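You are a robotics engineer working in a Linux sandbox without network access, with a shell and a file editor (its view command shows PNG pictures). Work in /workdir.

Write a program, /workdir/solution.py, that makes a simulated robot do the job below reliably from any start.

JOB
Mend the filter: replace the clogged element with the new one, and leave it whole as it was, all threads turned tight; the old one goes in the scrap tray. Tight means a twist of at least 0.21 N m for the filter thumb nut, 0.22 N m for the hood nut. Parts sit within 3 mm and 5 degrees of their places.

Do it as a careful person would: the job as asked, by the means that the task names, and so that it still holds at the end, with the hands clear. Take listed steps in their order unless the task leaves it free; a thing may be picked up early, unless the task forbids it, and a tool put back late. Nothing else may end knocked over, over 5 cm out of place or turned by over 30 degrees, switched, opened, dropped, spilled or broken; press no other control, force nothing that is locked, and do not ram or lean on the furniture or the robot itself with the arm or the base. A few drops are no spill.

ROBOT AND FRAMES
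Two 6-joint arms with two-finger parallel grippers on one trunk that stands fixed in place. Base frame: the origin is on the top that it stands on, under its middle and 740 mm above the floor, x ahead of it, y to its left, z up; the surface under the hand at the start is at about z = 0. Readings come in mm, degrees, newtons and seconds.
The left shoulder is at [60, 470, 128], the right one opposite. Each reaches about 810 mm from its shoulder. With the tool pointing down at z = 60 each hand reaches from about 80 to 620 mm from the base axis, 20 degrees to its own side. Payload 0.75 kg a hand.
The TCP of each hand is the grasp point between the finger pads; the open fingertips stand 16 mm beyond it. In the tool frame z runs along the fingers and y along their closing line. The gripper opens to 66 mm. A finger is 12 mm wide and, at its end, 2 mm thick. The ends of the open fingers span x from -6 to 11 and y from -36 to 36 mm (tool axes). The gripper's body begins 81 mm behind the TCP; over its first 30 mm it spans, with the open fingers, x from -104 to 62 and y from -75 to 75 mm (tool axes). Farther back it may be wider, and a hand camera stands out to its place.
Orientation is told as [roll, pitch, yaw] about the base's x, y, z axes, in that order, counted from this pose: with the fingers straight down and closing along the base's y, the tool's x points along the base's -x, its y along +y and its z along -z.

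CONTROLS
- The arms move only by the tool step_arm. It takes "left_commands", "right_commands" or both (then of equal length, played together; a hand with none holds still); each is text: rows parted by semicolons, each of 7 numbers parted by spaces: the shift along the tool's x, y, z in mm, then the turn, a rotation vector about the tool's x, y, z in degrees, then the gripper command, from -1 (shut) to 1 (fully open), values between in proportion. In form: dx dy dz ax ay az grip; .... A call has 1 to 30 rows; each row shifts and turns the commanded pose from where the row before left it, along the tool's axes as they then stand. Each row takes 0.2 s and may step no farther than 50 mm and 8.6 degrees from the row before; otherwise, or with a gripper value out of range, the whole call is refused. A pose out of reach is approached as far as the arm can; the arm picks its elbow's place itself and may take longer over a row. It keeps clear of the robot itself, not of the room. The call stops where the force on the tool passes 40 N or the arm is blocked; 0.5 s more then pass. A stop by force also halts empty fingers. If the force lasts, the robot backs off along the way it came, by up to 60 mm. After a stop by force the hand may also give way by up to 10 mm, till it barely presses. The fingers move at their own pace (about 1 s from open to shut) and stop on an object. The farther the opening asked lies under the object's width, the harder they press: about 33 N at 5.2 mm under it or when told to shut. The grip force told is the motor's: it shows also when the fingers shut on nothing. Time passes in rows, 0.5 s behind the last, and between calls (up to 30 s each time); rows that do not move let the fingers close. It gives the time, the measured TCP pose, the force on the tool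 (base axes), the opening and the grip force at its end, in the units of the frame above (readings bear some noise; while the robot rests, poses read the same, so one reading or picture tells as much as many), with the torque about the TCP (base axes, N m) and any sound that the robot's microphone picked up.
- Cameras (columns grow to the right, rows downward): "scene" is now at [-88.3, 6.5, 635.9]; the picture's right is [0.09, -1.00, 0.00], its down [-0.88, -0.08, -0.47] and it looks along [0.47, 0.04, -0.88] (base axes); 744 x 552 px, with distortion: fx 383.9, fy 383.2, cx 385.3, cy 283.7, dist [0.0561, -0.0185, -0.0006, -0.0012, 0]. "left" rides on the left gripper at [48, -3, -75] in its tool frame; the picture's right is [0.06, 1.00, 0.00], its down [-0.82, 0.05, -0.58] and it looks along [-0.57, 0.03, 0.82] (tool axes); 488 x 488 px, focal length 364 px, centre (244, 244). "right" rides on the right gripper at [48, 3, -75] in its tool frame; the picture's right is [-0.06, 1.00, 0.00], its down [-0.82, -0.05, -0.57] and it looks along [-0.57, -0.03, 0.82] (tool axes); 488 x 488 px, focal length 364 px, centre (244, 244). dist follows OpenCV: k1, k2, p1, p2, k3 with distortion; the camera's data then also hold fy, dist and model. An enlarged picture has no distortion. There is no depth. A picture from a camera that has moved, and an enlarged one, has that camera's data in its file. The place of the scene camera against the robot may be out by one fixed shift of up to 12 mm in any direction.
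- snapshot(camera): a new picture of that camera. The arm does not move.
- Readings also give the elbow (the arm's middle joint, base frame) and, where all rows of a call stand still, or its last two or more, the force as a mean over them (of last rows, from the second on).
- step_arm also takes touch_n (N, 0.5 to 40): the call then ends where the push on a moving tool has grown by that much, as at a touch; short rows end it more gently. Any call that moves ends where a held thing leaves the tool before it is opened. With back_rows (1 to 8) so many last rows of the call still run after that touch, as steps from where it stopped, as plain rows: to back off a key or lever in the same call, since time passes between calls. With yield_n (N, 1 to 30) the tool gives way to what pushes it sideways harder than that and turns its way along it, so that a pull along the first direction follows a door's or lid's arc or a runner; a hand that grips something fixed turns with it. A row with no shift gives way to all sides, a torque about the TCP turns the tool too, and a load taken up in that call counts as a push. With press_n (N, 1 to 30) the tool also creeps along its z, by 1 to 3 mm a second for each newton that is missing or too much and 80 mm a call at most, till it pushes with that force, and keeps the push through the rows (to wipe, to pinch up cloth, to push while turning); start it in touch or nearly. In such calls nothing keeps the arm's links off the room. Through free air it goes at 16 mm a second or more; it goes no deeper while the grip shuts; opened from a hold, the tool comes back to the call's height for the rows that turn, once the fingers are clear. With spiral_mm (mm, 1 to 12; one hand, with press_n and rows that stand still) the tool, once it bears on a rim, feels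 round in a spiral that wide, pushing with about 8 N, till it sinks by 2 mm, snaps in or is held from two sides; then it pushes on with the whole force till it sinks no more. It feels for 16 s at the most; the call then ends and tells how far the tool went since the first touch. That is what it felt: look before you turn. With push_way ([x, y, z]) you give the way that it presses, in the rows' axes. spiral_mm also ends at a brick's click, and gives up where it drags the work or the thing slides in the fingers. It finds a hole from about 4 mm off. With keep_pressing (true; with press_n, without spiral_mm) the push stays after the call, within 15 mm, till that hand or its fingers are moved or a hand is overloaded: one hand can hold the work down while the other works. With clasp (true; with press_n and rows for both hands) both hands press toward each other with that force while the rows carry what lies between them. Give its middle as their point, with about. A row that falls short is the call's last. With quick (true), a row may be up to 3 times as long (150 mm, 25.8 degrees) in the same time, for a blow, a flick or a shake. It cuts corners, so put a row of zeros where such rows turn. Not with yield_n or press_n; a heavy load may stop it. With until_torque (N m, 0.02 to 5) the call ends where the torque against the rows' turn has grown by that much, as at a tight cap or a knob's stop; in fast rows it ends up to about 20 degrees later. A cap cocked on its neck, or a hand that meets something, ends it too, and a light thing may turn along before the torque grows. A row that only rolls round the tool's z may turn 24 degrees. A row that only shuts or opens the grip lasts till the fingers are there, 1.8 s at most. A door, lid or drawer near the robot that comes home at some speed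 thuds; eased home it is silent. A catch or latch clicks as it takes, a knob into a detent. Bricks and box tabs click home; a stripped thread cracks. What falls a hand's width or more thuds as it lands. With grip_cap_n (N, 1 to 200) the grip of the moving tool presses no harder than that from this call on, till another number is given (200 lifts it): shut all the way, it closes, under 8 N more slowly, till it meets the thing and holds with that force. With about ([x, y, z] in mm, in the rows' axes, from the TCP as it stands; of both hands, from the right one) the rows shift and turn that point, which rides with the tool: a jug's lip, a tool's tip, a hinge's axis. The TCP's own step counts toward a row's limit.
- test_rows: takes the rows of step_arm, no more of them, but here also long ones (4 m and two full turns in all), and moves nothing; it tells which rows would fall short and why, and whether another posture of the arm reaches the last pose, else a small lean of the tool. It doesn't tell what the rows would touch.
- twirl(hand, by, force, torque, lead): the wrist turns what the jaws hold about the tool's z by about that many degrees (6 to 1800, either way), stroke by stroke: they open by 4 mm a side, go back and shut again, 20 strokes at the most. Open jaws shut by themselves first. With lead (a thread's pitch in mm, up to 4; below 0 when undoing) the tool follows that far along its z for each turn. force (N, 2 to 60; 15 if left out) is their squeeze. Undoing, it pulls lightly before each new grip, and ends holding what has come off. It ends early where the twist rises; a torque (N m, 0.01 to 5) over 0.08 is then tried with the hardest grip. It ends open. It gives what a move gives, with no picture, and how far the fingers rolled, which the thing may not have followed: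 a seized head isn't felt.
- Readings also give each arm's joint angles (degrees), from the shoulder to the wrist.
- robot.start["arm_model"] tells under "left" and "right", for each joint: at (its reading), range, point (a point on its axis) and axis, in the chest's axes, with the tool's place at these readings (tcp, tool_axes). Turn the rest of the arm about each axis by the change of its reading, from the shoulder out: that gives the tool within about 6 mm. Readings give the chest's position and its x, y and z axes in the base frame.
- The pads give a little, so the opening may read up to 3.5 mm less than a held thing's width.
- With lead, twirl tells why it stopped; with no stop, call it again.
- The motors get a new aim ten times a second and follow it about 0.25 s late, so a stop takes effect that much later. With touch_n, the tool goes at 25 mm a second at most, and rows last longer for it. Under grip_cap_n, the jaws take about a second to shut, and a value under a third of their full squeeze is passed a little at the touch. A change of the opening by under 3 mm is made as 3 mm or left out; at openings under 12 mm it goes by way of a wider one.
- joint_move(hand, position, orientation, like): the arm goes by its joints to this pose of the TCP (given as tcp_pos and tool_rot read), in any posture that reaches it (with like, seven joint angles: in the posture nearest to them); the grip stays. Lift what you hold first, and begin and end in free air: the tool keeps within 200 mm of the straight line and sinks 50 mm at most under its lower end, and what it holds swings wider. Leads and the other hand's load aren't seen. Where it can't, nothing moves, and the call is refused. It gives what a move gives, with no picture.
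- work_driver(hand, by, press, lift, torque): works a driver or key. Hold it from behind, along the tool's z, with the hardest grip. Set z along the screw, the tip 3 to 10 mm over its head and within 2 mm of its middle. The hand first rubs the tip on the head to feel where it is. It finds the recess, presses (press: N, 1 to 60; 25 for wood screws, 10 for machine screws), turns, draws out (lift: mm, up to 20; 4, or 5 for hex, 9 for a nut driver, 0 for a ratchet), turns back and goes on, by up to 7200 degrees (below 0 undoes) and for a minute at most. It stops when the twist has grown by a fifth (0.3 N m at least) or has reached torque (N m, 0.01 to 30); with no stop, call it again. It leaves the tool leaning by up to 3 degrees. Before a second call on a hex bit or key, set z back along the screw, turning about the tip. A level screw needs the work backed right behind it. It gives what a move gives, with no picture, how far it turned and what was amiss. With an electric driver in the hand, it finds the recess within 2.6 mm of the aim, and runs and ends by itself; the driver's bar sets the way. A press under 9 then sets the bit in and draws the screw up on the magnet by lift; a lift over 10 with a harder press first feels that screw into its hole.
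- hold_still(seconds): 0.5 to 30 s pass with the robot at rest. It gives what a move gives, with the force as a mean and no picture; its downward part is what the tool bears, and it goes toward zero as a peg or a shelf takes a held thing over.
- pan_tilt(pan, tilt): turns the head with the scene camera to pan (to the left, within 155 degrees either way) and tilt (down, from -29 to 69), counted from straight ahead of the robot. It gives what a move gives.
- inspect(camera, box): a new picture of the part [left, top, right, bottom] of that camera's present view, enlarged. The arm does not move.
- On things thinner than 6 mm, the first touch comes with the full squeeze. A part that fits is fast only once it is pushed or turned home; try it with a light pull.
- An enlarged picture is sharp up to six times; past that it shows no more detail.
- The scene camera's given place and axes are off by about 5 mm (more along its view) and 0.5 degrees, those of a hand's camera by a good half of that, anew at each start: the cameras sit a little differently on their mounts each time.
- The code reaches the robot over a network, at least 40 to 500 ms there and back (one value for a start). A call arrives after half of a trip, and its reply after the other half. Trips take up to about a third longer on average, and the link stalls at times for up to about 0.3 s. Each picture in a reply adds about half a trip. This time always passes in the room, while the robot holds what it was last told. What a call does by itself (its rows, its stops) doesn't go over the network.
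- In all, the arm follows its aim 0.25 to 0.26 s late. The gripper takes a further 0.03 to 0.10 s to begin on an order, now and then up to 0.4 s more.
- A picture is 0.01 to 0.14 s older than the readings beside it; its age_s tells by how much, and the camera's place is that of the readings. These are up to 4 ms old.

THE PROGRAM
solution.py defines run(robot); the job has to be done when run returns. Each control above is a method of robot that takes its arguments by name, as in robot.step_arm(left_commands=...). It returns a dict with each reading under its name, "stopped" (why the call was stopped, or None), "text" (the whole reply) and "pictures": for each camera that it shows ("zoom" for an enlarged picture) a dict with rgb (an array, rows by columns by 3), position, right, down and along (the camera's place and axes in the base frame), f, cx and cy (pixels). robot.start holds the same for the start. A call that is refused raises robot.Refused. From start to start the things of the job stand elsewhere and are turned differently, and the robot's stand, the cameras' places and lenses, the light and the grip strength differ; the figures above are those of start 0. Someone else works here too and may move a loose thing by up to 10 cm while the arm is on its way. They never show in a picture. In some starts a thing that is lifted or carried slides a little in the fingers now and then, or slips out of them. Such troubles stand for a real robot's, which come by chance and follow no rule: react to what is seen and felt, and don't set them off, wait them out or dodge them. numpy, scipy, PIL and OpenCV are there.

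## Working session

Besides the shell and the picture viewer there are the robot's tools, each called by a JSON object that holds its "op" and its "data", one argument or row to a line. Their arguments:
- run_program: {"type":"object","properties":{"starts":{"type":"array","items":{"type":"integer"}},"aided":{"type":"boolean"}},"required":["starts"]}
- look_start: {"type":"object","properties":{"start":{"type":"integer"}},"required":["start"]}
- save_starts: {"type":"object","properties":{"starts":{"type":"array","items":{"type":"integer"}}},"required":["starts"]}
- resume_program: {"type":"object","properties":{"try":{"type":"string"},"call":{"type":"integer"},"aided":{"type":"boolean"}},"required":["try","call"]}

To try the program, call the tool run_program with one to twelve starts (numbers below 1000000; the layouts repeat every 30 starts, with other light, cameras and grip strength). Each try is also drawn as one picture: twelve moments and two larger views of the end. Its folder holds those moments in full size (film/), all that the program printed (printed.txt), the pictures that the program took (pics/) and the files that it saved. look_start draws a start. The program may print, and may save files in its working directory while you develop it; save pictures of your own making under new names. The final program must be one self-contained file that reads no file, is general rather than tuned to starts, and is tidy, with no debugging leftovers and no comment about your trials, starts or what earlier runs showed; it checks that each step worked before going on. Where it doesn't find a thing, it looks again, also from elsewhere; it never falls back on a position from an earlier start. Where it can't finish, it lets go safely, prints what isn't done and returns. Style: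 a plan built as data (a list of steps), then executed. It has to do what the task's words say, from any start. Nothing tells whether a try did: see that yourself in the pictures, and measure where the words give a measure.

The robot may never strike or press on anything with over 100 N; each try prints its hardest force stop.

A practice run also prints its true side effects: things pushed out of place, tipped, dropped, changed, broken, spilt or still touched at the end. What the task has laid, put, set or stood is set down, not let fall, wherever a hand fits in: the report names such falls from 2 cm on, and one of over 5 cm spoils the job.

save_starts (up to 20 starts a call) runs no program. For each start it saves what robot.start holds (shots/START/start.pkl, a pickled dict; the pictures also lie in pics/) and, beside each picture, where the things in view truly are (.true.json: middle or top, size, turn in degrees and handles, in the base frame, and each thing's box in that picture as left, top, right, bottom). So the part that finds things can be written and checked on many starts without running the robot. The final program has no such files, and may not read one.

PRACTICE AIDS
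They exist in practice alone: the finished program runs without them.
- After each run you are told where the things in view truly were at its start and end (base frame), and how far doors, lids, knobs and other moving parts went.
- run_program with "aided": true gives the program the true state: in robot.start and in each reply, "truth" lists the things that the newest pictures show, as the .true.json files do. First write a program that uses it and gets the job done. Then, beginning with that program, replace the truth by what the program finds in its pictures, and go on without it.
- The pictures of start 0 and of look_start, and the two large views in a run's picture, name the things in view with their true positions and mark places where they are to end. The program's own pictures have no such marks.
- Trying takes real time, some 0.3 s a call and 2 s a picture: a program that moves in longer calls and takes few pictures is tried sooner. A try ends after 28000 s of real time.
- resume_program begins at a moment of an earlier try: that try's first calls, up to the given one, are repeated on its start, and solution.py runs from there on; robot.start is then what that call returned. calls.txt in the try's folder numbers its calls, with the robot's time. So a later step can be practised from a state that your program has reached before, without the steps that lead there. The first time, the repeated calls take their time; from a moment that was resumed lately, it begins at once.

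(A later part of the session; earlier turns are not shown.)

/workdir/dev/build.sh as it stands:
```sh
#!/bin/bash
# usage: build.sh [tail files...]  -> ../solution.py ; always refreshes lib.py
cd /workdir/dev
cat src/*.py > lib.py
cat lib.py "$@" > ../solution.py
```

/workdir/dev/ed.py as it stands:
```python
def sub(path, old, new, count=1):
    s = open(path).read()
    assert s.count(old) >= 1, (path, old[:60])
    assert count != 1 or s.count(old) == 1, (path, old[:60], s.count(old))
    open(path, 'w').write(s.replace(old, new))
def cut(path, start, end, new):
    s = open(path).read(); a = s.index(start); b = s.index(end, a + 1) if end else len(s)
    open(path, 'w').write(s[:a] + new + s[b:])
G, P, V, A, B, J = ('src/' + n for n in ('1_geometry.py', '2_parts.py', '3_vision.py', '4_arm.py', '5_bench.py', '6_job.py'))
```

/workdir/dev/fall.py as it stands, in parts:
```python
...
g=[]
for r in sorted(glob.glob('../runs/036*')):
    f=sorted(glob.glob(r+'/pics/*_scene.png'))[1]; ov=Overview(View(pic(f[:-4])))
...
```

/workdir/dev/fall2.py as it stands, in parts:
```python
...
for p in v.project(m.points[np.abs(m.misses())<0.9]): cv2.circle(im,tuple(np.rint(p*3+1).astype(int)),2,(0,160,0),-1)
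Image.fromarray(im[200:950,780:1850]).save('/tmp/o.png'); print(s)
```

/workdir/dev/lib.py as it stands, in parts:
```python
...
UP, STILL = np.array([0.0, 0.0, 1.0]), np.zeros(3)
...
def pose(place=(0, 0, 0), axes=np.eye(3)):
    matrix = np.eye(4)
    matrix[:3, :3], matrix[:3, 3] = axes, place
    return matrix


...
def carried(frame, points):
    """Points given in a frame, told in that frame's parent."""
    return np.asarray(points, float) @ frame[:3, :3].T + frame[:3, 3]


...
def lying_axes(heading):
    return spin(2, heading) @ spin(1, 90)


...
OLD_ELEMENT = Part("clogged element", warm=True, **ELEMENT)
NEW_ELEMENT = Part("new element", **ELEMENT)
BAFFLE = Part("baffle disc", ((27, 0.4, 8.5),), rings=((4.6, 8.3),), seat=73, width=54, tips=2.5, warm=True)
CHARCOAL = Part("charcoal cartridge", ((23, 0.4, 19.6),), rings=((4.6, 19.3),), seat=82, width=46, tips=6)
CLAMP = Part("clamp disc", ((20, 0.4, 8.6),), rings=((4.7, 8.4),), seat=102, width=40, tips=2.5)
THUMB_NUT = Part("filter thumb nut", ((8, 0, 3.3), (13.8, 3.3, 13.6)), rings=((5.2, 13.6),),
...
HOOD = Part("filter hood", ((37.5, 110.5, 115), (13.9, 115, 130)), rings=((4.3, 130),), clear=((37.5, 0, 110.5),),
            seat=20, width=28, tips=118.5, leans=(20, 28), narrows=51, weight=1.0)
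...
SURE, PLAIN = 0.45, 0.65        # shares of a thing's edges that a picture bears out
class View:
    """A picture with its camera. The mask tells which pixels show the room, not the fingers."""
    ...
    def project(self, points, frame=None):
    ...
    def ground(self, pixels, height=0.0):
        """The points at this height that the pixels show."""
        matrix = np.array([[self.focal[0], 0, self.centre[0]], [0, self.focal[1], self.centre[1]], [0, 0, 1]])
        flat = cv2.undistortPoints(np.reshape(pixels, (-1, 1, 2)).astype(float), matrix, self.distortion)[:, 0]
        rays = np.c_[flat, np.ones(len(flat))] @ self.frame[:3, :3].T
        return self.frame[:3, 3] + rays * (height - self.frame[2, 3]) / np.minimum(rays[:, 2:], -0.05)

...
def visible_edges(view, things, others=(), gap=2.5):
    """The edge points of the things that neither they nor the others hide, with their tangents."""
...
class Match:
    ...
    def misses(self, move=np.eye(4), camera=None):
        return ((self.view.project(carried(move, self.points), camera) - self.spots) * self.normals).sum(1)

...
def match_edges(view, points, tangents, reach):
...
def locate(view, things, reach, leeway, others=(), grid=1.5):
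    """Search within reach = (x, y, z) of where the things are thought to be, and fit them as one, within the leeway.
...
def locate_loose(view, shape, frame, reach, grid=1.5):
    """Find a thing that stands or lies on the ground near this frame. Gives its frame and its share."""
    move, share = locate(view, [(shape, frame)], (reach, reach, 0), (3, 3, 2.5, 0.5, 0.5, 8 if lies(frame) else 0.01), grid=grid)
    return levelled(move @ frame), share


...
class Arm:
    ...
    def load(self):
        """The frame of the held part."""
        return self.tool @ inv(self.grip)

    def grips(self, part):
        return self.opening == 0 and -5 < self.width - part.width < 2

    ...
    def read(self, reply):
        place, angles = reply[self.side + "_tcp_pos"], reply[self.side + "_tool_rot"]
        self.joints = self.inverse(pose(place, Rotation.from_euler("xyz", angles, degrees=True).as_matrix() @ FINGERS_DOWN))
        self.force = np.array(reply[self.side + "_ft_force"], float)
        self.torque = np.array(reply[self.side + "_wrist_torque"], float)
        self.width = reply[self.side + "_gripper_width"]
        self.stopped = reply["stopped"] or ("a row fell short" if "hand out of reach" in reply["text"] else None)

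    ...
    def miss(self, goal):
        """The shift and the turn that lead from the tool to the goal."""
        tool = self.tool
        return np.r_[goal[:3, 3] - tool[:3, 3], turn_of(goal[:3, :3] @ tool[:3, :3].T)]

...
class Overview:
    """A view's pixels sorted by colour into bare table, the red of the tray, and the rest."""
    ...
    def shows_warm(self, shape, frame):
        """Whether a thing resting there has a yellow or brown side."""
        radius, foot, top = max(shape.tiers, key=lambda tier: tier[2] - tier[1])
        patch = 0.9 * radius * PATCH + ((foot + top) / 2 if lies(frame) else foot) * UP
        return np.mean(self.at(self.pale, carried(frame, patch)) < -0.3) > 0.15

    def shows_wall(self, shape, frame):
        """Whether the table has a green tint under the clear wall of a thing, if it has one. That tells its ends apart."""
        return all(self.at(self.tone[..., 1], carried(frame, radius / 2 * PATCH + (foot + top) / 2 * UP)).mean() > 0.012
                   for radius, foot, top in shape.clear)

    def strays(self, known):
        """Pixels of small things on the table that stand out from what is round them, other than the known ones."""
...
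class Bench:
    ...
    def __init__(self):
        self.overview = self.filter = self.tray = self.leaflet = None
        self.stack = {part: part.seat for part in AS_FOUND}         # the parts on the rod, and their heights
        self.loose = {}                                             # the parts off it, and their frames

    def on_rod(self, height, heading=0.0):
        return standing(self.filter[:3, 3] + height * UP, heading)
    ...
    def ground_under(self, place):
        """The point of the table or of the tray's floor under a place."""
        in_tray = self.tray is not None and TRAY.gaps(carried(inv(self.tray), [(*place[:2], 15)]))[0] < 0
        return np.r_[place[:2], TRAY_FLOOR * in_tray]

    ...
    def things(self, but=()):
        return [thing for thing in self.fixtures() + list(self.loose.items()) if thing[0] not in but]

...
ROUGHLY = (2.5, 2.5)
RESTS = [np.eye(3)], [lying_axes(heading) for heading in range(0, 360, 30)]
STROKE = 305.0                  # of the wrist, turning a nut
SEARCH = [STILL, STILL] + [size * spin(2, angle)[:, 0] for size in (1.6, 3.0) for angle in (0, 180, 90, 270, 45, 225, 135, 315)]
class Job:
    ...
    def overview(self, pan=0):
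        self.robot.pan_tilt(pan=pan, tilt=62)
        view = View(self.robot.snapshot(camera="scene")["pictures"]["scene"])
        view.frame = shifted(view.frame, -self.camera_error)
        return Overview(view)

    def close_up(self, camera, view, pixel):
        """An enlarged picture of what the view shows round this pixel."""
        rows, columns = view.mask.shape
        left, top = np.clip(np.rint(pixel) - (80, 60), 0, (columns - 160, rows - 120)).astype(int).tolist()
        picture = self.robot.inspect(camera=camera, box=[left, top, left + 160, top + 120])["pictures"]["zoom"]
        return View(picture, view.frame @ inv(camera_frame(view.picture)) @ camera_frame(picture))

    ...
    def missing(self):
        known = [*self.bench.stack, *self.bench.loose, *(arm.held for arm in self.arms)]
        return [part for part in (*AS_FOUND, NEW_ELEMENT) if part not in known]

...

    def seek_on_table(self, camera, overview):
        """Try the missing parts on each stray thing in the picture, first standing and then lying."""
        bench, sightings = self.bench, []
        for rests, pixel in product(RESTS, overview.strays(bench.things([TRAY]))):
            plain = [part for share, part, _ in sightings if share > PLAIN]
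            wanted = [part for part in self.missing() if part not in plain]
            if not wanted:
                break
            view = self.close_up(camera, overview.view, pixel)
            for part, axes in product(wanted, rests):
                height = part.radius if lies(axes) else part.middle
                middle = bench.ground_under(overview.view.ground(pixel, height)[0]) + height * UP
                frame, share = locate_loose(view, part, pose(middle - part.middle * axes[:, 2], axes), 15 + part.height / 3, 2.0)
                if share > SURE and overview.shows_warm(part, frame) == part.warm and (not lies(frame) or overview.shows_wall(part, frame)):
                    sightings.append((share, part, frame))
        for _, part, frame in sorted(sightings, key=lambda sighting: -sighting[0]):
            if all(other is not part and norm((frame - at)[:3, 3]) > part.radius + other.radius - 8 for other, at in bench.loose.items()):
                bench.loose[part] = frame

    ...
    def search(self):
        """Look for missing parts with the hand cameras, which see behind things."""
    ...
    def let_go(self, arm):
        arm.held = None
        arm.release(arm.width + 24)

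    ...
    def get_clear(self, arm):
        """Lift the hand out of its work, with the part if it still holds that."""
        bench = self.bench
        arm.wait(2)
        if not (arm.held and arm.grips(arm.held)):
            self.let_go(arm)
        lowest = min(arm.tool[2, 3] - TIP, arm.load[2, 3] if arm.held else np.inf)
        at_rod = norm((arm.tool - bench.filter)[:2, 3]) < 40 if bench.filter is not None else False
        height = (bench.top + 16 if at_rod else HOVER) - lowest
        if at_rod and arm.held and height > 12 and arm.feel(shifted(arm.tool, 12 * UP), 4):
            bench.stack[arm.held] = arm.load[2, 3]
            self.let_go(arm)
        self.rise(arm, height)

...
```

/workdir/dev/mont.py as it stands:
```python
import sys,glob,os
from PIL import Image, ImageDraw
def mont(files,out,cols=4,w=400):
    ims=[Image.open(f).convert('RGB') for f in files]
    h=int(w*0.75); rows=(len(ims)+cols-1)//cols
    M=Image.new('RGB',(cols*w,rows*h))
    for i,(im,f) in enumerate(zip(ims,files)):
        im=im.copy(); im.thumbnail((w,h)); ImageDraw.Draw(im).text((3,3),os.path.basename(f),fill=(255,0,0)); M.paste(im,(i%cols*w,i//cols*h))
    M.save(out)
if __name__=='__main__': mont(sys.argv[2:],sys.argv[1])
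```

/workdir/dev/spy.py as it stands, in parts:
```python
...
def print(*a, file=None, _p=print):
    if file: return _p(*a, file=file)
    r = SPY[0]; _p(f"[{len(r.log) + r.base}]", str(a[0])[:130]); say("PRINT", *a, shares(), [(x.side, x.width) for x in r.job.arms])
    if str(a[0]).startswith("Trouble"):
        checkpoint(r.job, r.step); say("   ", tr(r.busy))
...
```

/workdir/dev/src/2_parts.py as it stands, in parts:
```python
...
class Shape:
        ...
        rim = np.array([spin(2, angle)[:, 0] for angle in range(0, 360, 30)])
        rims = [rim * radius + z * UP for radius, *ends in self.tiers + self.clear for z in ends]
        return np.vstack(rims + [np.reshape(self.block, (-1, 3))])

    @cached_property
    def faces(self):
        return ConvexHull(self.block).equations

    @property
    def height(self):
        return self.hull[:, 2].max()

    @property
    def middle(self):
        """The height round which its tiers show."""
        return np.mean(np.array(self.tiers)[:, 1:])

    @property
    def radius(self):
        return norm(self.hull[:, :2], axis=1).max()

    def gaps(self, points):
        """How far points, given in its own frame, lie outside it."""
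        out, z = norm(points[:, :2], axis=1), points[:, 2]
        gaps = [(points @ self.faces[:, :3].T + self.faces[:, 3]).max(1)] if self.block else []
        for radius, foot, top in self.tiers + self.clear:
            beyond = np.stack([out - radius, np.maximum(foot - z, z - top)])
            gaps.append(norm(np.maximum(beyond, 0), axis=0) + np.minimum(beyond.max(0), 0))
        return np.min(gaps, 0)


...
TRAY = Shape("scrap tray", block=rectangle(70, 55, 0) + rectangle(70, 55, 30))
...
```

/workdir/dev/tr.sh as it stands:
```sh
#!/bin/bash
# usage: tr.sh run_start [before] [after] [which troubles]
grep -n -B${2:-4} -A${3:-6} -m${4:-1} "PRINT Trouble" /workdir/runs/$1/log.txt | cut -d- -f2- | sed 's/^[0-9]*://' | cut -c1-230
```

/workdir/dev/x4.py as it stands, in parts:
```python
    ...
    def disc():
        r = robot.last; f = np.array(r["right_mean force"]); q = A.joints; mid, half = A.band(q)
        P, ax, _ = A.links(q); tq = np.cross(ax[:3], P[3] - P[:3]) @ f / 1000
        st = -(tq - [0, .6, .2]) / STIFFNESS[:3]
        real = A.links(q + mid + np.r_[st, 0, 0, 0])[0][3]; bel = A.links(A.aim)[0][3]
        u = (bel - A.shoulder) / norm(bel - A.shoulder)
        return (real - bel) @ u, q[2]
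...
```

```bash
cd /workdir/dev && for s in 102 103 104 105 106 109 110 111; do echo "# $s"; awk '/DROP (filter hood|new element|clogged element)/{p=1; print} p&&/on table scene/{print; p=0}' ../runs/038_start$s/log.txt | cut -c1-100; done; sed -n '/LANDED filter hood/,$p' ../runs/038_start105/log.txt | head -8 | cut -c1-250; python3 - <<'EOF'
import pickle
L=pickle.load(open('/workdir/runs/038_start105/log.pkl','rb'))
for i in (154,155): print(L[i][0], L[i][2]['text'][:900])
EOF
```

```text
# 102
[136] DROP filter hood from [ 500.6 -477.6  209.7]
[150]   on table scene [0.82, 0.7, 0.67, 0.36, 0.28, 0.17, 0.14, 0.11, 0.08] {'hood nut': [261.0, -1
[681] DROP filter hood from [ 482.5 -272.4  187.3]
[708]   on table scene [0.86, 0.86, 0.83, 0.64, 0.41, 0.41, 0.4, 0.38, 0.36] {'filter hood': [523.0,
# 103
[142] DROP filter hood from [462.8 541.  180.3]
[182]   on table scene [0.95, 0.73, 0.66, 0.66, 0.62, 0.48, 0.48, 0.47, 0.45] {'hood nut': [83.0, 13
[414] DROP clogged element from [227.5 261.9 207. ]
[465]   on table scene [0.99, 0.96, 0.96, 0.95, 0.87, 0.73, 0.73, 0.68, 0.67] {'charcoal cartridge':
# 104
[489] DROP new element from [ 379.7 -263.7  153.8]
[516]   on table scene [0.99, 0.97, 0.95, 0.88, 0.84, 0.84, 0.8, 0.79, 0.65] {'charcoal cartridge': 
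[831] DROP filter hood from [ 388.7 -237.4  184.9]
[869]   on table scene [0.87, 0.81, 0.44, 0.4, 0.39, 0.39, 0.38, 0.38, 0.36] {'hood nut': [126.0, -1
# 105
[121] DROP filter hood from [ 472.2 -356.4  208.2]
[148]   on table scene [0.85, 0.77, 0.73, 0.52, 0.42, 0.39, 0.36, 0.35, 0.35] {'hood nut': [205.0, -
# 106
[131] DROP filter hood from [ 414.7 -366.9  256.7]
[153]   on table scene [0.85, 0.73, 0.72, 0.59, 0.54, 0.37, 0.32, 0.3, 0.3] {'hood nut': [316.0, -43
# 109
[144] DROP filter hood from [361.7 523.6 255.3]
[167]   on table scene [0.92, 0.81, 0.69, 0.6, 0.45, 0.36, 0.34, 0.33, 0.3] {'filter hood': [405.0, 
[440] DROP new element from [218.3  -1.8 171.6]
[476]   on table scene [0.98, 0.93, 0.81, 0.81, 0.81, 0.81, 0.71, 0.68, 0.65] {'charcoal cartridge':
[1100] DROP filter hood from [184.6 113.8 256.7]
[1126]   on table scene [0.81, 0.79, 0.59, 0.59, 0.56, 0.55, 0.49, 0.41, 0.41] {'hood nut': [266.0, 
# 110
[139] DROP filter hood from [453.8 389.6 187.7]
[181]   on table scene [0.74, 0.67, 0.53, 0.51, 0.5, 0.5, 0.5, 0.47, 0.44] {'hood nut': [201.0, 167.
# 111
[134] DROP filter hood from [ 423.6 -244.8  205.1]
[154]   on table scene [0.94, 0.72, 0.7, 0.69, 0.49, 0.48, 0.3, 0.27, 0.26] {'hood nut': [126.0, -13
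[420] DROP clogged element from [168.   34.9 186.3]
[459]   on table scene [0.97, 0.95, 0.89, 0.85, 0.77, 0.74, 0.72, 0.72, 0.67] {'baffle disc': [338.0
[148] LANDED filter hood true [203.0, -437.0] z-13.0 tilt 90 yaw 5.0 | seen [([199.0, -379.0, 36.0], 90)] []
[151]   part [0.88] [ 213.5 -440.2   38. ] LIES -85 true [203.0, -437.0] z-13.0 tilt 90 yaw 5.0
[155]   part [0.74] [ 212.4 -440.6   37.9] LIES -85 true [203.0, -437.0] z-13.0 tilt 90 yaw 5.0
[156] PRINT Trouble: the right arm was stopped (a row fell short). [] [('right', 50.0), ('left', 65.9)]
[156]     true [203.0, -437.0] z-13.0 tilt 90 yaw 5.0
[165]   tray 1.00 [233.4 116.6] old true [237.0, 120.0] z0.0 tilt 0 yaw -96.0
[184]   on table scene [0.85, 0.76, 0.75, 0.5, 0.39, 0.36, 0.35, 0.34, 0.33] {'hood nut': [205.0, -110.0, 0.0], 'new element': [326.0, -248.0, 0.0], 'filter hood': [199.0, -379.0, 36.0]}
[184]   survey {'new element': ([326.0, -248.0, 0.0], 0), 'hood nut': ([205.0, -110.0, 0.0], 0), 'filter hood': ([199.0, -379.0, 36.0], 90)} tray [233.4 116.6] leaflet [ 525.1 -185.4]
snapshot taken
step_arm clock: 324.3
left_tcp_pos: [258.8, 521.9, 304.5]
left_tool_rot: [-3.8, 0.7, 16.4]
left_ft_force: [1.4, 0.8, -0.3]
left_wrist_torque: [-0.02, 0.0, 0.02]
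left_gripper_width: 65.9
left_gripper_force: 0.0
left_joint angles: [-18.3, -26.6, 0.0, 101.0, 3.9, 106.4, -0.9]
left_elbow: [-16.9, 445.1, 423.1]
right_tcp_pos: [209.4, -511.3, 55.1]
right_tool_rot: [-2.2, 44.7, -84.7]
right_ft_force: [2.4, -4.7, 5.7]
right_wrist_torque: [0.26, 0.19, 0.21]
right_gripper_width: 50.0
right_gripper_force: 0.1
right_joint angles: [-46.7, -0.5, 0.0, 141.0, 24.1, 79.6, 23.9]
right_elbow: [99.1, -511.0, 428.9]
right hand out of reach, approached as far as the arm can: row 4 (row 4: the arm would meet the robot's body; short by 4.0 mm and 0.0 degrees)
right joints allow a turn about the tool's z of: [30.0, -130.0]
chest position: [0.2, 0.0, 127.8]
chest axes: [[1.0, 0.0, 0.0], [0.0, 1.0, 0.0], [0.0, 0.0, 1.0]]
h
```

View /workdir/runs/038_start105/film.png

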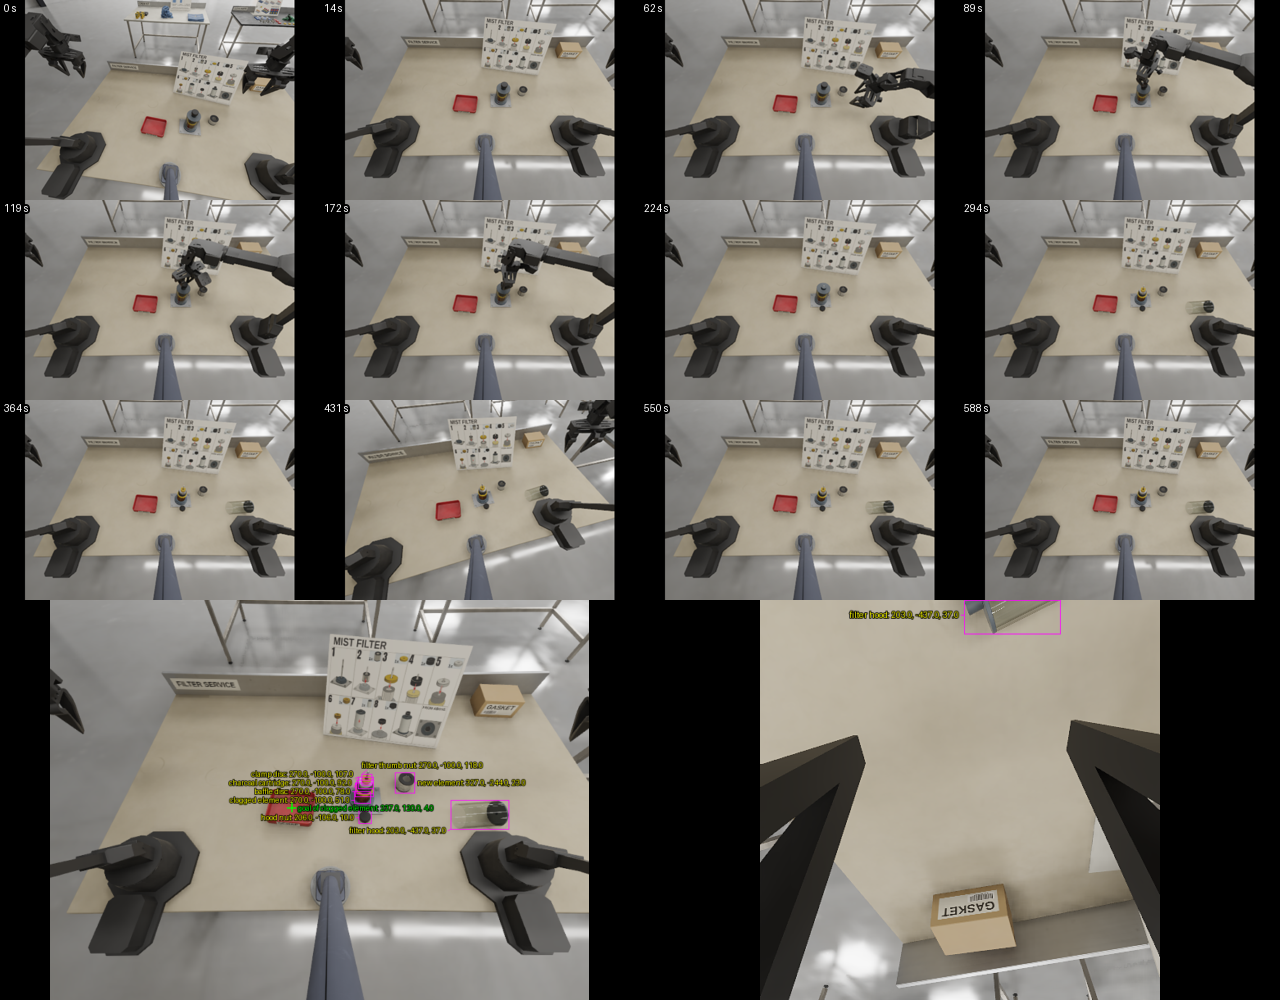

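```bash
cd /workdir/dev && nproc && cat > falsely.py <<'EOF'
from lib import *
import json,glob,sys
from PIL import Image
from multiprocessing import Pool
def pic(f):
    d=json.load(open(f+'.json')); d['rgb']=np.array(Image.open(f+'.png').convert('RGB')); return d
def num(f): return int(f.split('/')[-1].split('_')[0])
def job(a):
    sc,z=a; cv2.setNumThreads(1)
    ov=Overview(View(pic(sc[:-4]))); v=View(pic(z[:-4])); out=[]
    for part in (HOOD,NEW_ELEMENT,OLD_ELEMENT):
        best=(0,None)
        if part is not OLD_ELEMENT:
            fits=[locate_loose(v,part,pose(v.ground(np.array(v.mask.shape[::-1])/2,part.radius)[0]-part.middle*ax[:,2],ax),15+part.height/3,2.0) for ax in RESTS[1]]
        for f,s in fits:
            if s>best[0] and ov.shows_warm(part,f)==part.warm and ov.shows_wall(part,f): best=(round(float(s),2),f[:2,3].round().astype(int).tolist())
        if best[0]>0.48: out.append((best[0],part.name[:9],best[1],z[12:].replace('/pics','')))
    return out
jobs=[]
for r,n in (('100',1),('101',1),('107',1),('108',1),('109',3),('111',4),('103',2)):
    fs=sorted(glob.glob(f'../runs/038_start{r}/pics/*.png'),key=num)
    groups=[];
    for f in fs:
        if 'scene' in f: groups.append([f])
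        elif 'zoom' in f and groups and num(f)==num(groups[-1][-1])+1: groups[-1].append(f)
    g=max(groups,key=len) if r!='111' else [g for g in groups if len(g)>6][3]
    jobs+=[(g[0],z) for z in g[1:1+(len(g)-1)//2]]
print(len(jobs))
with Pool(4) as p: R=sum(p.map(job,jobs),[])
for x in sorted(R)[::-1]: print(*x)
EOF
OMP_NUM_THREADS=1 timeout 560 python3 falsely.py
```

```text
2
93
0.75 filter ho [545, -561] start100/400_zoom.png
0.72 filter ho [536, -551] start100/399_zoom.png
0.71 clogged e [183, 16] start111/479_zoom.png
0.6 filter ho [566, -586] start100/397_zoom.png
0.58 filter ho [444, 621] start109/545_zoom.png
0.57 filter ho [441, 618] start109/544_zoom.png
0.54 new eleme [493, -609] start107/389_zoom.png
0.54 filter ho [445, 670] start103/869_zoom.png
0.52 new eleme [497, -613] start107/387_zoom.png
0.52 new eleme [466, -641] start100/399_zoom.png
0.52 filter ho [476, 649] start109/547_zoom.png
0.5 new eleme [514, 588] start109/544_zoom.png
0.5 new eleme [513, 587] start109/545_zoom.png
```

```bash
cd /workdir/dev && python3 - <<'EOF'
from ed import *
sub(J,'''RESTS = [np.eye(3)], [lying_axes(heading) for heading in range(0, 360, 30)]
''','')
cut(J,'    def seek_on_table(self','        for _, part, frame in sorted(sightings','''    def seek_on_table(self, camera, overview):
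        """Try the missing parts on each stray thing in the picture; a tall one that was dropped also on its side."""
        bench, sightings = self.bench, []
        for lying, pixel in product((False, True), overview.strays(bench.things([TRAY]))):
            plain = [part for share, part, _ in sightings if share > PLAIN]
            wanted = [part for part in self.missing() if part not in plain and (not lying or part is bench.dropped and part.tall)]
            if not wanted:
                break
            view = self.close_up(camera, overview.view, pixel)
            for part, axes in product(wanted, map(lying_axes, range(0, 360, 30)) if lying else [np.eye(3)]):
                height = part.radius if lying else part.middle
                middle = bench.ground_under(overview.view.ground(pixel, height)[0]) + height * UP
                frame, share = locate_loose(view, part, pose(middle - part.middle * axes[:, 2], axes), 15 + part.height / 3, 2.0)
                seen = share > SURE + 0.1 and overview.shows_wall(part, frame) if lying else share > SURE
                if seen and overview.shows_warm(part, frame) == part.warm:
                    sightings.append((share, part, frame))
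''')
sub(P,'''    def gaps(self, points):''','''    @property
    def tall(self):
        return self.height > 1.5 * self.radius

    def gaps(self, points):''')
sub(B,'''        self.loose = {}                                             # the parts off it, and their frames
''','''        self.loose = {}                                             # the parts off it, and their frames
        self.dropped = None                                         # the part that last slipped out of a hand
''')
sub(J,'''        if not (arm.held and arm.grips(arm.held)):
            self.let_go(arm)
''','''        if not (arm.held and arm.grips(arm.held)):
            bench.dropped = arm.held or bench.dropped
            self.let_go(arm)
''')
EOF
./build.sh spy.py drop.py; python3 -c "import lib"; for s in 109 111 108; do ./tr.sh 038_start$s 3 3 12 | grep -v "^--" | grep -A3 -B3 "is not where it was\|askew" | grep -v "on table\|survey\|tray" | cut -c1-200 | tail -22; echo; done
```

```text
[476] LANDED new element true [221.0, -1.0] z28.0 tilt 0 yaw 119.0 | seen [([371.0, -787.0, 27.0], 90)] []
[479] PRINT Trouble: the new element is not where it was. [0.05] [('right', 24.0), ('left', 65.6)]
[479]     true [221.0, -1.0] z28.0 tilt 0 yaw 119.0
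[517] LANDED new element true [221.0, -1.0] z28.0 tilt 0 yaw 119.0 | seen [([381.0, -767.0, 25.0], 90)] []
[521] PRINT Trouble: the new element is not where it was. [0.17] [('right', 48.1), ('left', 65.6)]
[521]     true [221.0, -1.0] z28.0 tilt 0 yaw 119.0
--
[815]   cal right 0.71 [-0.3  0.2 -0.7] [-0.  -0.6  0.4  0.9  1.5 -0.3  8.8 -1.   0.2]
[815]   top charcoal cartridge [0.88] z 82.0 true [220.0, 0.0] z82.0 tilt 0 yaw -15.0
[816] == put_on clamp disc t 1413.7
[821] PRINT Trouble: the clamp disc is not where it was. [0.17] [('right', 65.6), ('left', 65.9)]
[821]     true [213.0, -226.0] z0.0 tilt 0 yaw -84.0
[853] LANDED clamp disc true [213.0, -226.0] z0.0 tilt 0 yaw -84.0 | seen [([376.0, -748.0, 20.0], 90)] []
[857] PRINT Trouble: the clamp disc is not where it was. [0.16] [('right', 65.6), ('left', 65.9)]
[857]     true [213.0, -226.0] z0.0 tilt 0 yaw -84.0
--
[933] == put_on filter thumb nut t 1579.3
[937]   part [0.96] [  77.8 -135.3   -2.3]  true [77.0, -134.0] z0.0 tilt 0 yaw -16.0
[941]     !! MOVED filter thumb nut [77.0, -134.0, 7.0] -> [125.0, -109.0, 7.0] tilt 0
[941] PRINT Trouble: the filter thumb nut is not where it was. [0.03] [('right', 50.2), ('left', 65.9)]
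[941]     true [125.0, -109.0] z0.0 tilt 0 yaw -13.0

[562]   top baffle disc [0.84] z 73.0 true [271.0, -100.0] z73.0 tilt 0 yaw -85.0
[563] == put_on charcoal cartridge t 1165.2
[567]     !! MOVED charcoal cartridge [249.0, -338.0, 10.0] -> [171.0, -331.0, 10.0] tilt 180
[567] PRINT Trouble: the charcoal cartridge is not where it was. [0.0] [('right', 65.5), ('left', 65.9)]
[567]     true [171.0, -331.0] z0.0 tilt 180 yaw -148.0

[349] LANDED clamp disc true [272.0, -366.0] z0.0 tilt 180 yaw -155.0 | seen [([334.0, -782.0, 20.0], 90)] []
[353] PRINT Trouble: the clamp disc is not where it was. [0.1] [('right', 65.9), ('left', 65.9)]
[353]     true [272.0, -366.0] z0.0 tilt 180 yaw -155.0
--
[730]   feel True F [-0.1 -0.5 19.2] tw 0.08 load [164.6 -44.8 115.9]
[734]   load [0.85] lean 0 slid [ 0.2  0.  -1.3] [ 0.6  8.5 -0. ] w 52.8 at [165.3 -44.2 126.5] true [170.0, -49.0] z124.0 tilt 4 yaw -102.0
[734]   cal right 0.71 [-0.1  0.   0.1] [ 1.2 -0.3  0.1 -3.2 -0.7  1.3 -6.7  6.2 -1.7]
[734] PRINT Trouble: the baffle disc sits askew in the fingers. [] [('right', 52.8), ('left', 65.8)]
[734]     true [170.0, -49.0] z124.0 tilt 4 yaw -102.0
[738]   feel False F [ -1.   -4.1 -10. ] tw -0.02 load [164.5 -44.9 143.9]
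```

```bash
cd /workdir/dev && cat > seen.py <<'EOF'
import re,glob,ast,collections,sys
C=collections.defaultdict(lambda:[0,0]); miss=[]
for f in sorted(glob.glob('../runs/03[3468]*/log.txt')):
    found=None
    for l in open(f):
        if 'on table scene' in l: found=ast.literal_eval(l[l.index('{'):])
        elif ' survey ' in l and found is not None:
            s=ast.literal_eval(l[l.index('{'):l.index('}')+1])
            for p,(pos,t) in s.items():
                if t==0:
                    C[p][0]+=1
                    if p not in found: C[p][1]+=1; miss.append((f[8:-8],l.split(']')[0][1:],p,pos[:2]))
            found=None
print(dict(C)); 
for m in miss: print(*m)
EOF
python3 seen.py | cut -c1-400
```

```text
{'new element': [111, 0], 'clogged element': [92, 0], 'hood nut': [108, 0], 'filter hood': [62, 4], 'filter thumb nut': [58, 0], 'clamp disc': [23, 1], 'charcoal cartridge': [24, 0], 'baffle disc': [16, 3]}
033_start50 399 baffle disc [276.0, 344.0]
034_start63 814 filter hood [477.0, 584.0]
038_start100 456 filter hood [480.0, -606.0]
038_start107 401 filter hood [442.0, -607.0]
038_start108 383 filter hood [398.0, -603.0]
038_start109 476 baffle disc [109.0, -225.0]
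038_start109 517 baffle disc [109.0, -225.0]
038_start111 459 clamp disc [79.0, -210.0]
```

```bash
cd /workdir/dev && cat > clamp.py <<'EOF'
from lib import *
import json,glob,sys
from PIL import Image
import mont
def pic(f):
    d=json.load(open(f+'.json')); d['rgb']=np.array(Image.open(f+'.png').convert('RGB')); return d
def num(f): return int(f.split('/')[-1].split('_')[0])
show=[]
for r,p,k in (('104',(226,-231),[2,3]),('108',(272,-366),[2,3,4,5,6]),('109',(213,-226),[9,10]),('103',(67,-6),[5,6]),('111',(71,-217),[5])):
    fs=sorted(glob.glob(f'../runs/038_start{r}/pics/*.png'),key=num); groups=[]
    for f in fs:
        if 'scene' in f: groups.append([f])
        elif 'zoom' in f and groups and num(f)==num(groups[-1][-1])+1: groups[-1].append(f)
    for i in k:
        g=groups[i]; best=(0,); P=np.array([*p,4.])
        for z in g[1:]:
            v=View(pic(z[:-4])); px=v.project(P)
            if norm(px-np.array(v.mask.shape[::-1])/2)<70:
                f,s=locate_loose(v,CLAMP,pose(v.ground(np.array(v.mask.shape[::-1])/2,4.5)[0]-4.5*UP),18,2.0)
                best=max(best,(round(float(s),2),f[:3,3].round().tolist(),z))
        print(r,num(g[0]),len(g),best[:2]); show.append(best[2] if len(best)>1 else g[0])
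mont.mont(show,'/tmp/m.png')
EOF
python3 clamp.py
```

```text
104 12 4 (0,)
104 284 34 (0.64, [235.0, -244.0, -1.0])
108 12 3 (0,)
108 298 19 (0.56, [265.0, -360.0, 0.0])
108 332 20 (0.56, [265.0, -360.0, 0.0])
108 366 28 (0.55, [266.0, -360.0, 1.0])
108 408 18 (0.58, [265.0, -361.0, -1.0])
109 699 27 (0.57, [216.0, -228.0, -1.0])
109 799 28 (0.57, [215.0, -228.0, -0.0])
103 699 31 (0.47, [59.0, -15.0, -1.0])
103 744 31 (0.49, [59.0, -15.0, -2.0])
111 421 22 (0.54, [81.0, -214.0, -1.0])
```

View /tmp/m.png

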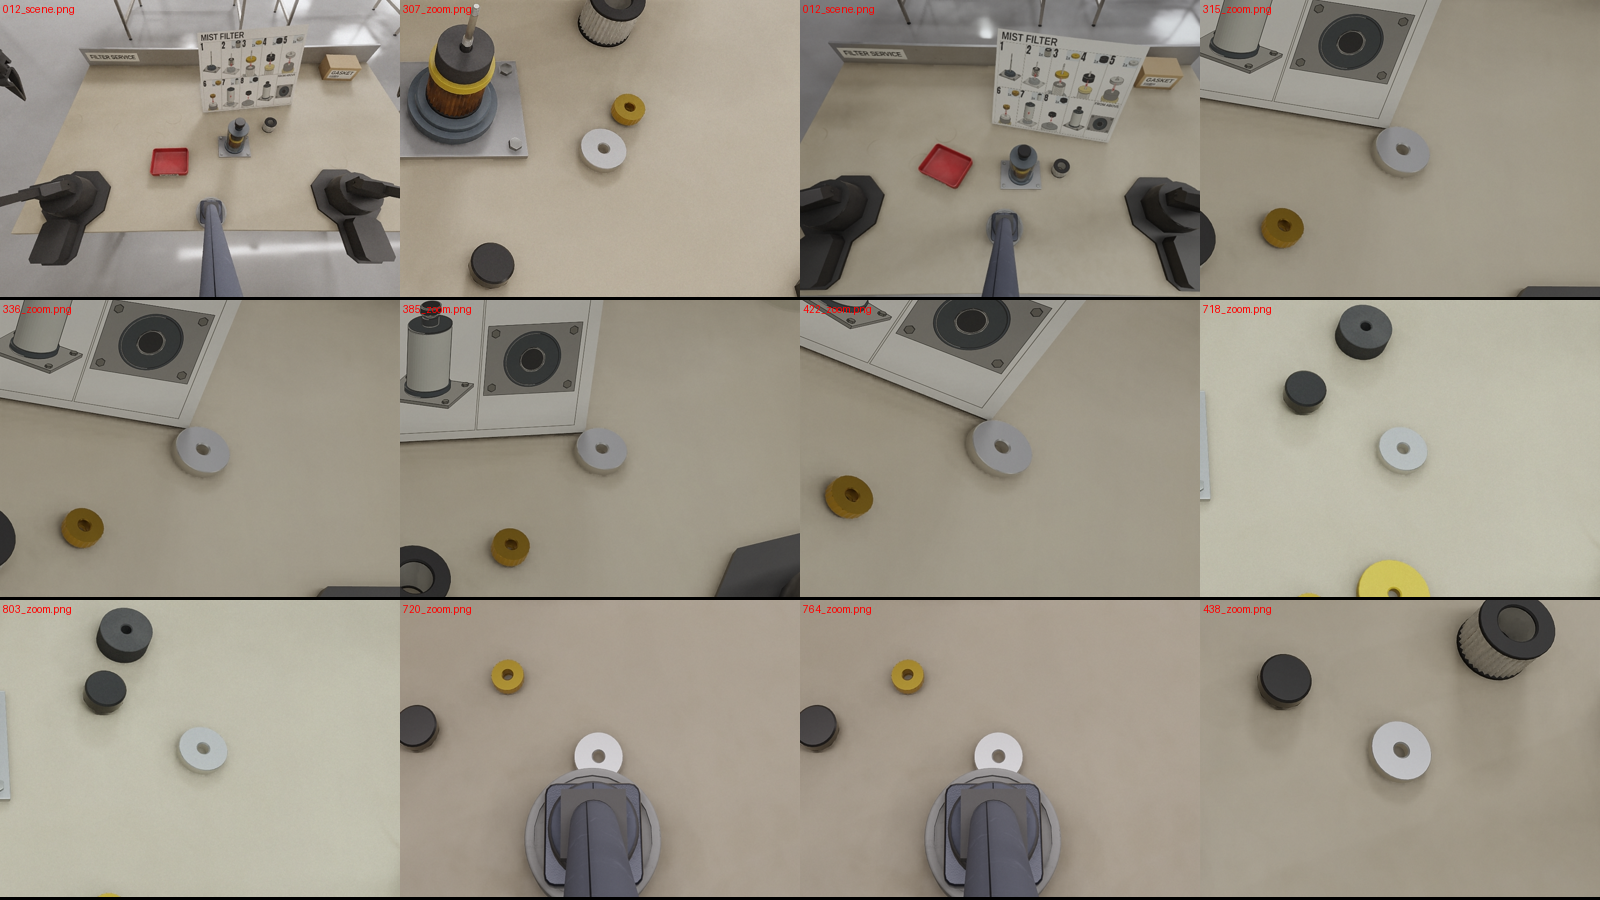

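```bash
cd /workdir/dev && cat > clamp2.py <<'EOF'
from lib import *
import json
from dataclasses import replace
from PIL import Image
def pic(f):
    d=json.load(open(f+'.json')); d['rgb']=np.array(Image.open(f+'.png').convert('RGB')); return d
Z=['111/pics/438','109/pics/718','108/pics/315','104/pics/307','109/pics/803']
V=[View(pic(f'../runs/038_start{z}_zoom')) for z in Z]
def fit(v,part): return locate_loose(v,part,pose(v.ground(np.array(v.mask.shape[::-1])/2,4.5)[0]-4.5*UP),18,2.0)
ims=[]
for v in V[:4]:
    f,s=fit(v,CLAMP); pts,tg=visible_edges(v,[(CLAMP,f)],gap=1.5); m=match_edges(v,pts,tg,1.5)
    im=cv2.resize(v.rgb.astype(np.uint8),None,fx=3,fy=3,interpolation=cv2.INTER_CUBIC)
    for p in v.project(pts): cv2.circle(im,tuple(np.rint(p*3+1).astype(int)),1,(255,0,0),-1)
    for p in v.project(m.points[np.abs(m.misses())<0.9]): cv2.circle(im,tuple(np.rint(p*3+1).astype(int)),1,(0,160,0),-1)
    c=np.rint(v.project(carried(f,4*UP))*3).astype(int); ims.append(im[c[1]-190:c[1]+190,c[0]-190:c[0]+190])
Image.fromarray(np.hstack(ims)).save('/tmp/o.png')
for r,z0,z1,h in ((20,.4,8.6,4.7),(19.7,.4,8.6,4.7),(19.4,.4,8.6,4.7),(20,.4,8.6,5.1),(20,.4,8.6,4.3),(19.7,.4,9,5),(19.7,0,9,4.7),(19.7,1,8.6,4.7)):
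    p=replace(CLAMP,tiers=((r,z0,z1),),rings=((h,z1-.2),)); print(r,z0,z1,h,[round(float(fit(v,p)[1]),2) for v in V])
EOF
python3 clamp2.py
```

```text
20 0.4 8.6 4.7 [0.54, 0.57, 0.56, 0.64, 0.57]
19.7 0.4 8.6 4.7 [0.7, 0.6, 0.55, 0.81, 0.63]
19.4 0.4 8.6 4.7 [0.59, 0.57, 0.41, 0.64, 0.58]
20 0.4 8.6 5.1 [0.55, 0.55, 0.49, 0.71, 0.58]
20 0.4 8.6 4.3 [0.53, 0.58, 0.48, 0.64, 0.55]
19.7 0.4 9 5 [0.65, 0.66, 0.52, 0.83, 0.65]
19.7 0 9 4.7 [0.72, 0.73, 0.61, 0.88, 0.75]
19.7 1 8.6 4.7 [0.71, 0.6, 0.55, 0.73, 0.63]
```

View /tmp/o.png

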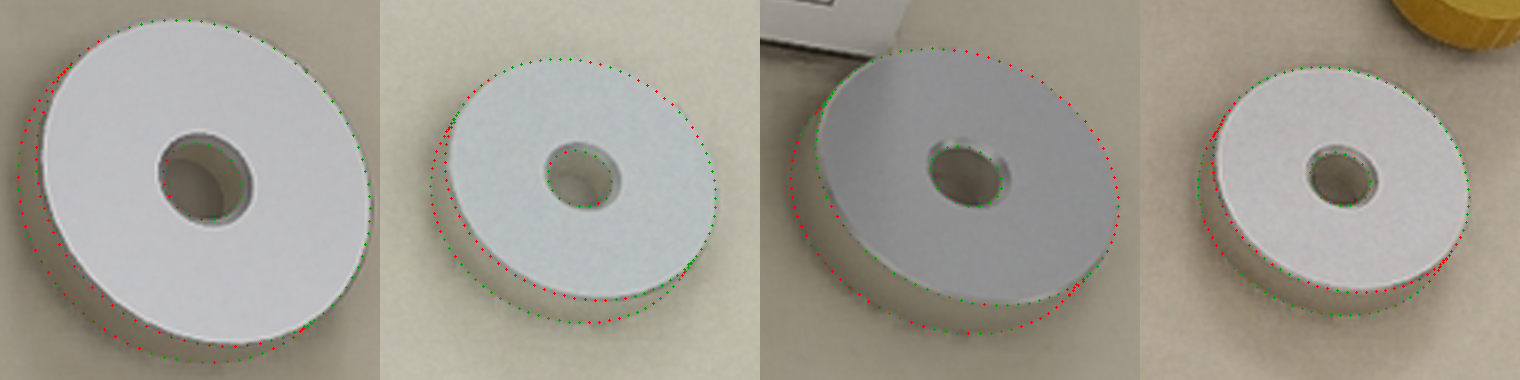

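```bash
cd /workdir/dev && cat > clamp3.py <<'EOF'
from lib import *
import json,glob,re
from dataclasses import replace
from PIL import Image
def pic(f):
    d=json.load(open(f+'.json')); d['rgb']=np.array(Image.open(f+'.png').convert('RGB')); return d
Z=['111/pics/438','109/pics/718','108/pics/315','104/pics/307','109/pics/803']
S=[]
for z in Z:
    v=View(pic(f'../runs/038_start{z}_zoom')); S.append((v,locate_loose(v,CLAMP,pose(v.ground(np.array(v.mask.shape[::-1])/2,4.5)[0]-4.5*UP),18,2.0)[0]))
H=[]
for r in sorted(glob.glob('../runs/036*')):
    m=re.search(r'== put_on clamp disc.*?part .*?true \[(.*?)\]',open(r+'/log.txt').read(),re.S)
    if not m: continue
    P=np.array([*map(float,m[1].split(',')),0]); n=0
    for f in sorted(glob.glob(r+'/pics/*t.json')):
        d=json.load(open(f)); w=P-d['position']
        if norm(w)<175 and w@d['along']/norm(w)>0.93 and n<3:
            v=View(pic(f[:-5])); mv,s=locate(v,[(CLAMP,pose(P))],(18,18,0),(3,3,6,3,3,.01))
            if s>0.5: H.append((v,mv@pose(P))); n+=1
print(len(H))
for tiers,rings in ((((20,.4,8.6),),((4.7,8.4),)),(((19.7,0,9),),((4.7,8.8),)),(((19.7,0,9),),((5.3,9),)),(((19.8,.2,8.8),),((4.7,8.4),)),(((19.8,0,9),),((5.2,9),)),(((19.6,0,9),),((5.2,9),)),(((19.7,0,9),),((5.5,9),))):
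    p=replace(CLAMP,tiers=tiers,rings=rings)
    h=[locate(v,[(p,f)],(2,2,0),(3,3,3,1,1,.01))[1] for v,f in H]
    print(tiers,rings,[round(float(locate_loose(v,p,f,3)[1]),2) for v,f in S],np.percentile(h,[0,10,50]).round(2))
EOF
python3 clamp3.py
```

```text
33
((20, 0.4, 8.6),) ((4.7, 8.4),) [0.52, 0.66, 0.56, 0.73, 0.65] [0.62 0.69 0.76]
((19.7, 0, 9),) ((4.7, 8.8),) [0.72, 0.74, 0.61, 0.87, 0.74] [0.58 0.66 0.75]
((19.7, 0, 9),) ((5.3, 9),) [0.66, 0.73, 0.52, 0.87, 0.76] [0.53 0.64 0.74]
((19.8, 0.2, 8.8),) ((4.7, 8.4),) [0.71, 0.72, 0.61, 0.88, 0.74] [0.61 0.69 0.77]
((19.8, 0, 9),) ((5.2, 9),) [0.66, 0.73, 0.57, 0.83, 0.76] [0.53 0.65 0.73]
((19.6, 0, 9),) ((5.2, 9),) [0.64, 0.71, 0.52, 0.82, 0.72] [0.49 0.64 0.74]
((19.7, 0, 9),) ((5.5, 9),) [0.76, 0.8, 0.53, 0.86, 0.81] [0.55 0.68 0.79]
```

```bash
cd /workdir/dev && python3 - <<'EOF'
from ed import *
sub(P,'((20, 0.4, 8.6),), rings=((4.7, 8.4),)','((19.8, 0.2, 8.8),), rings=((4.7, 8.4),)')
EOF
./build.sh spy.py drop.py; cat > baf.py <<'EOF'
from lib import *
import json,glob,sys
from PIL import Image
from dataclasses import replace
import mont
def pic(f):
    d=json.load(open(f+'.json')); d['rgb']=np.array(Image.open(f+'.png').convert('RGB')); return d
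def num(f): return int(f.split('/')[-1].split('_')[0])
show=[]
for r,p,lo,hi,part in (('033_start50',(276,344),380,460,BAFFLE),('038_start109',(109,-225),440,600,BAFFLE),('034_start63',(477,584),800,900,HOOD),('038_start100',(480,-606),440,500,HOOD),('038_start107',(442,-607),380,440,HOOD)):
    fs=sorted(glob.glob(f'../runs/{r}/pics/*.png'),key=num); groups=[]
    for f in fs:
        if 'scene' in f: groups.append([f])
        elif 'zoom' in f and groups and num(f)==num(groups[-1][-1])+1: groups[-1].append(f)
    for g in groups:
        if not lo<num(g[0])<hi or len(g)<4: continue
        best=(0,); P=np.array([*p,part.middle]); ov=Overview(View(pic(g[0][:-4])))
        for z in g[1:]:
            v=View(pic(z[:-4])); px=v.project(P)
            if norm(px-np.array(v.mask.shape[::-1])/2)<170:
                f,s=locate_loose(v,part,pose(P*[1,1,0]),18,2.0)
                best=max(best,(round(float(s),2),f[:3,3].round().tolist(),bool(ov.shows_warm(part,f)),norm(px-np.array(v.mask.shape[::-1])/2).round(),z))
        print(r,num(g[0]),len(g),best[:4]); show.append(best[4] if len(best)>1 else g[0])
mont.mont(show,'/tmp/m.png')
EOF
python3 baf.py
```

```text
033_start50 436 11 (0.97, [276.0, 344.0, -3.0], True, np.float64(6.0))
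038_start109 496 26 (0.97, [109.0, -226.0, 2.0], True, np.float64(3.0))
038_start109 536 30 (0.98, [109.0, -226.0, 2.0], True, np.float64(3.0))
038_start109 580 28 (0.99, [110.0, -226.0, 2.0], True, np.float64(4.0))
034_start63 863 9 (0,)
038_start100 473 22 (0,)
038_start107 423 19 (0,)
```

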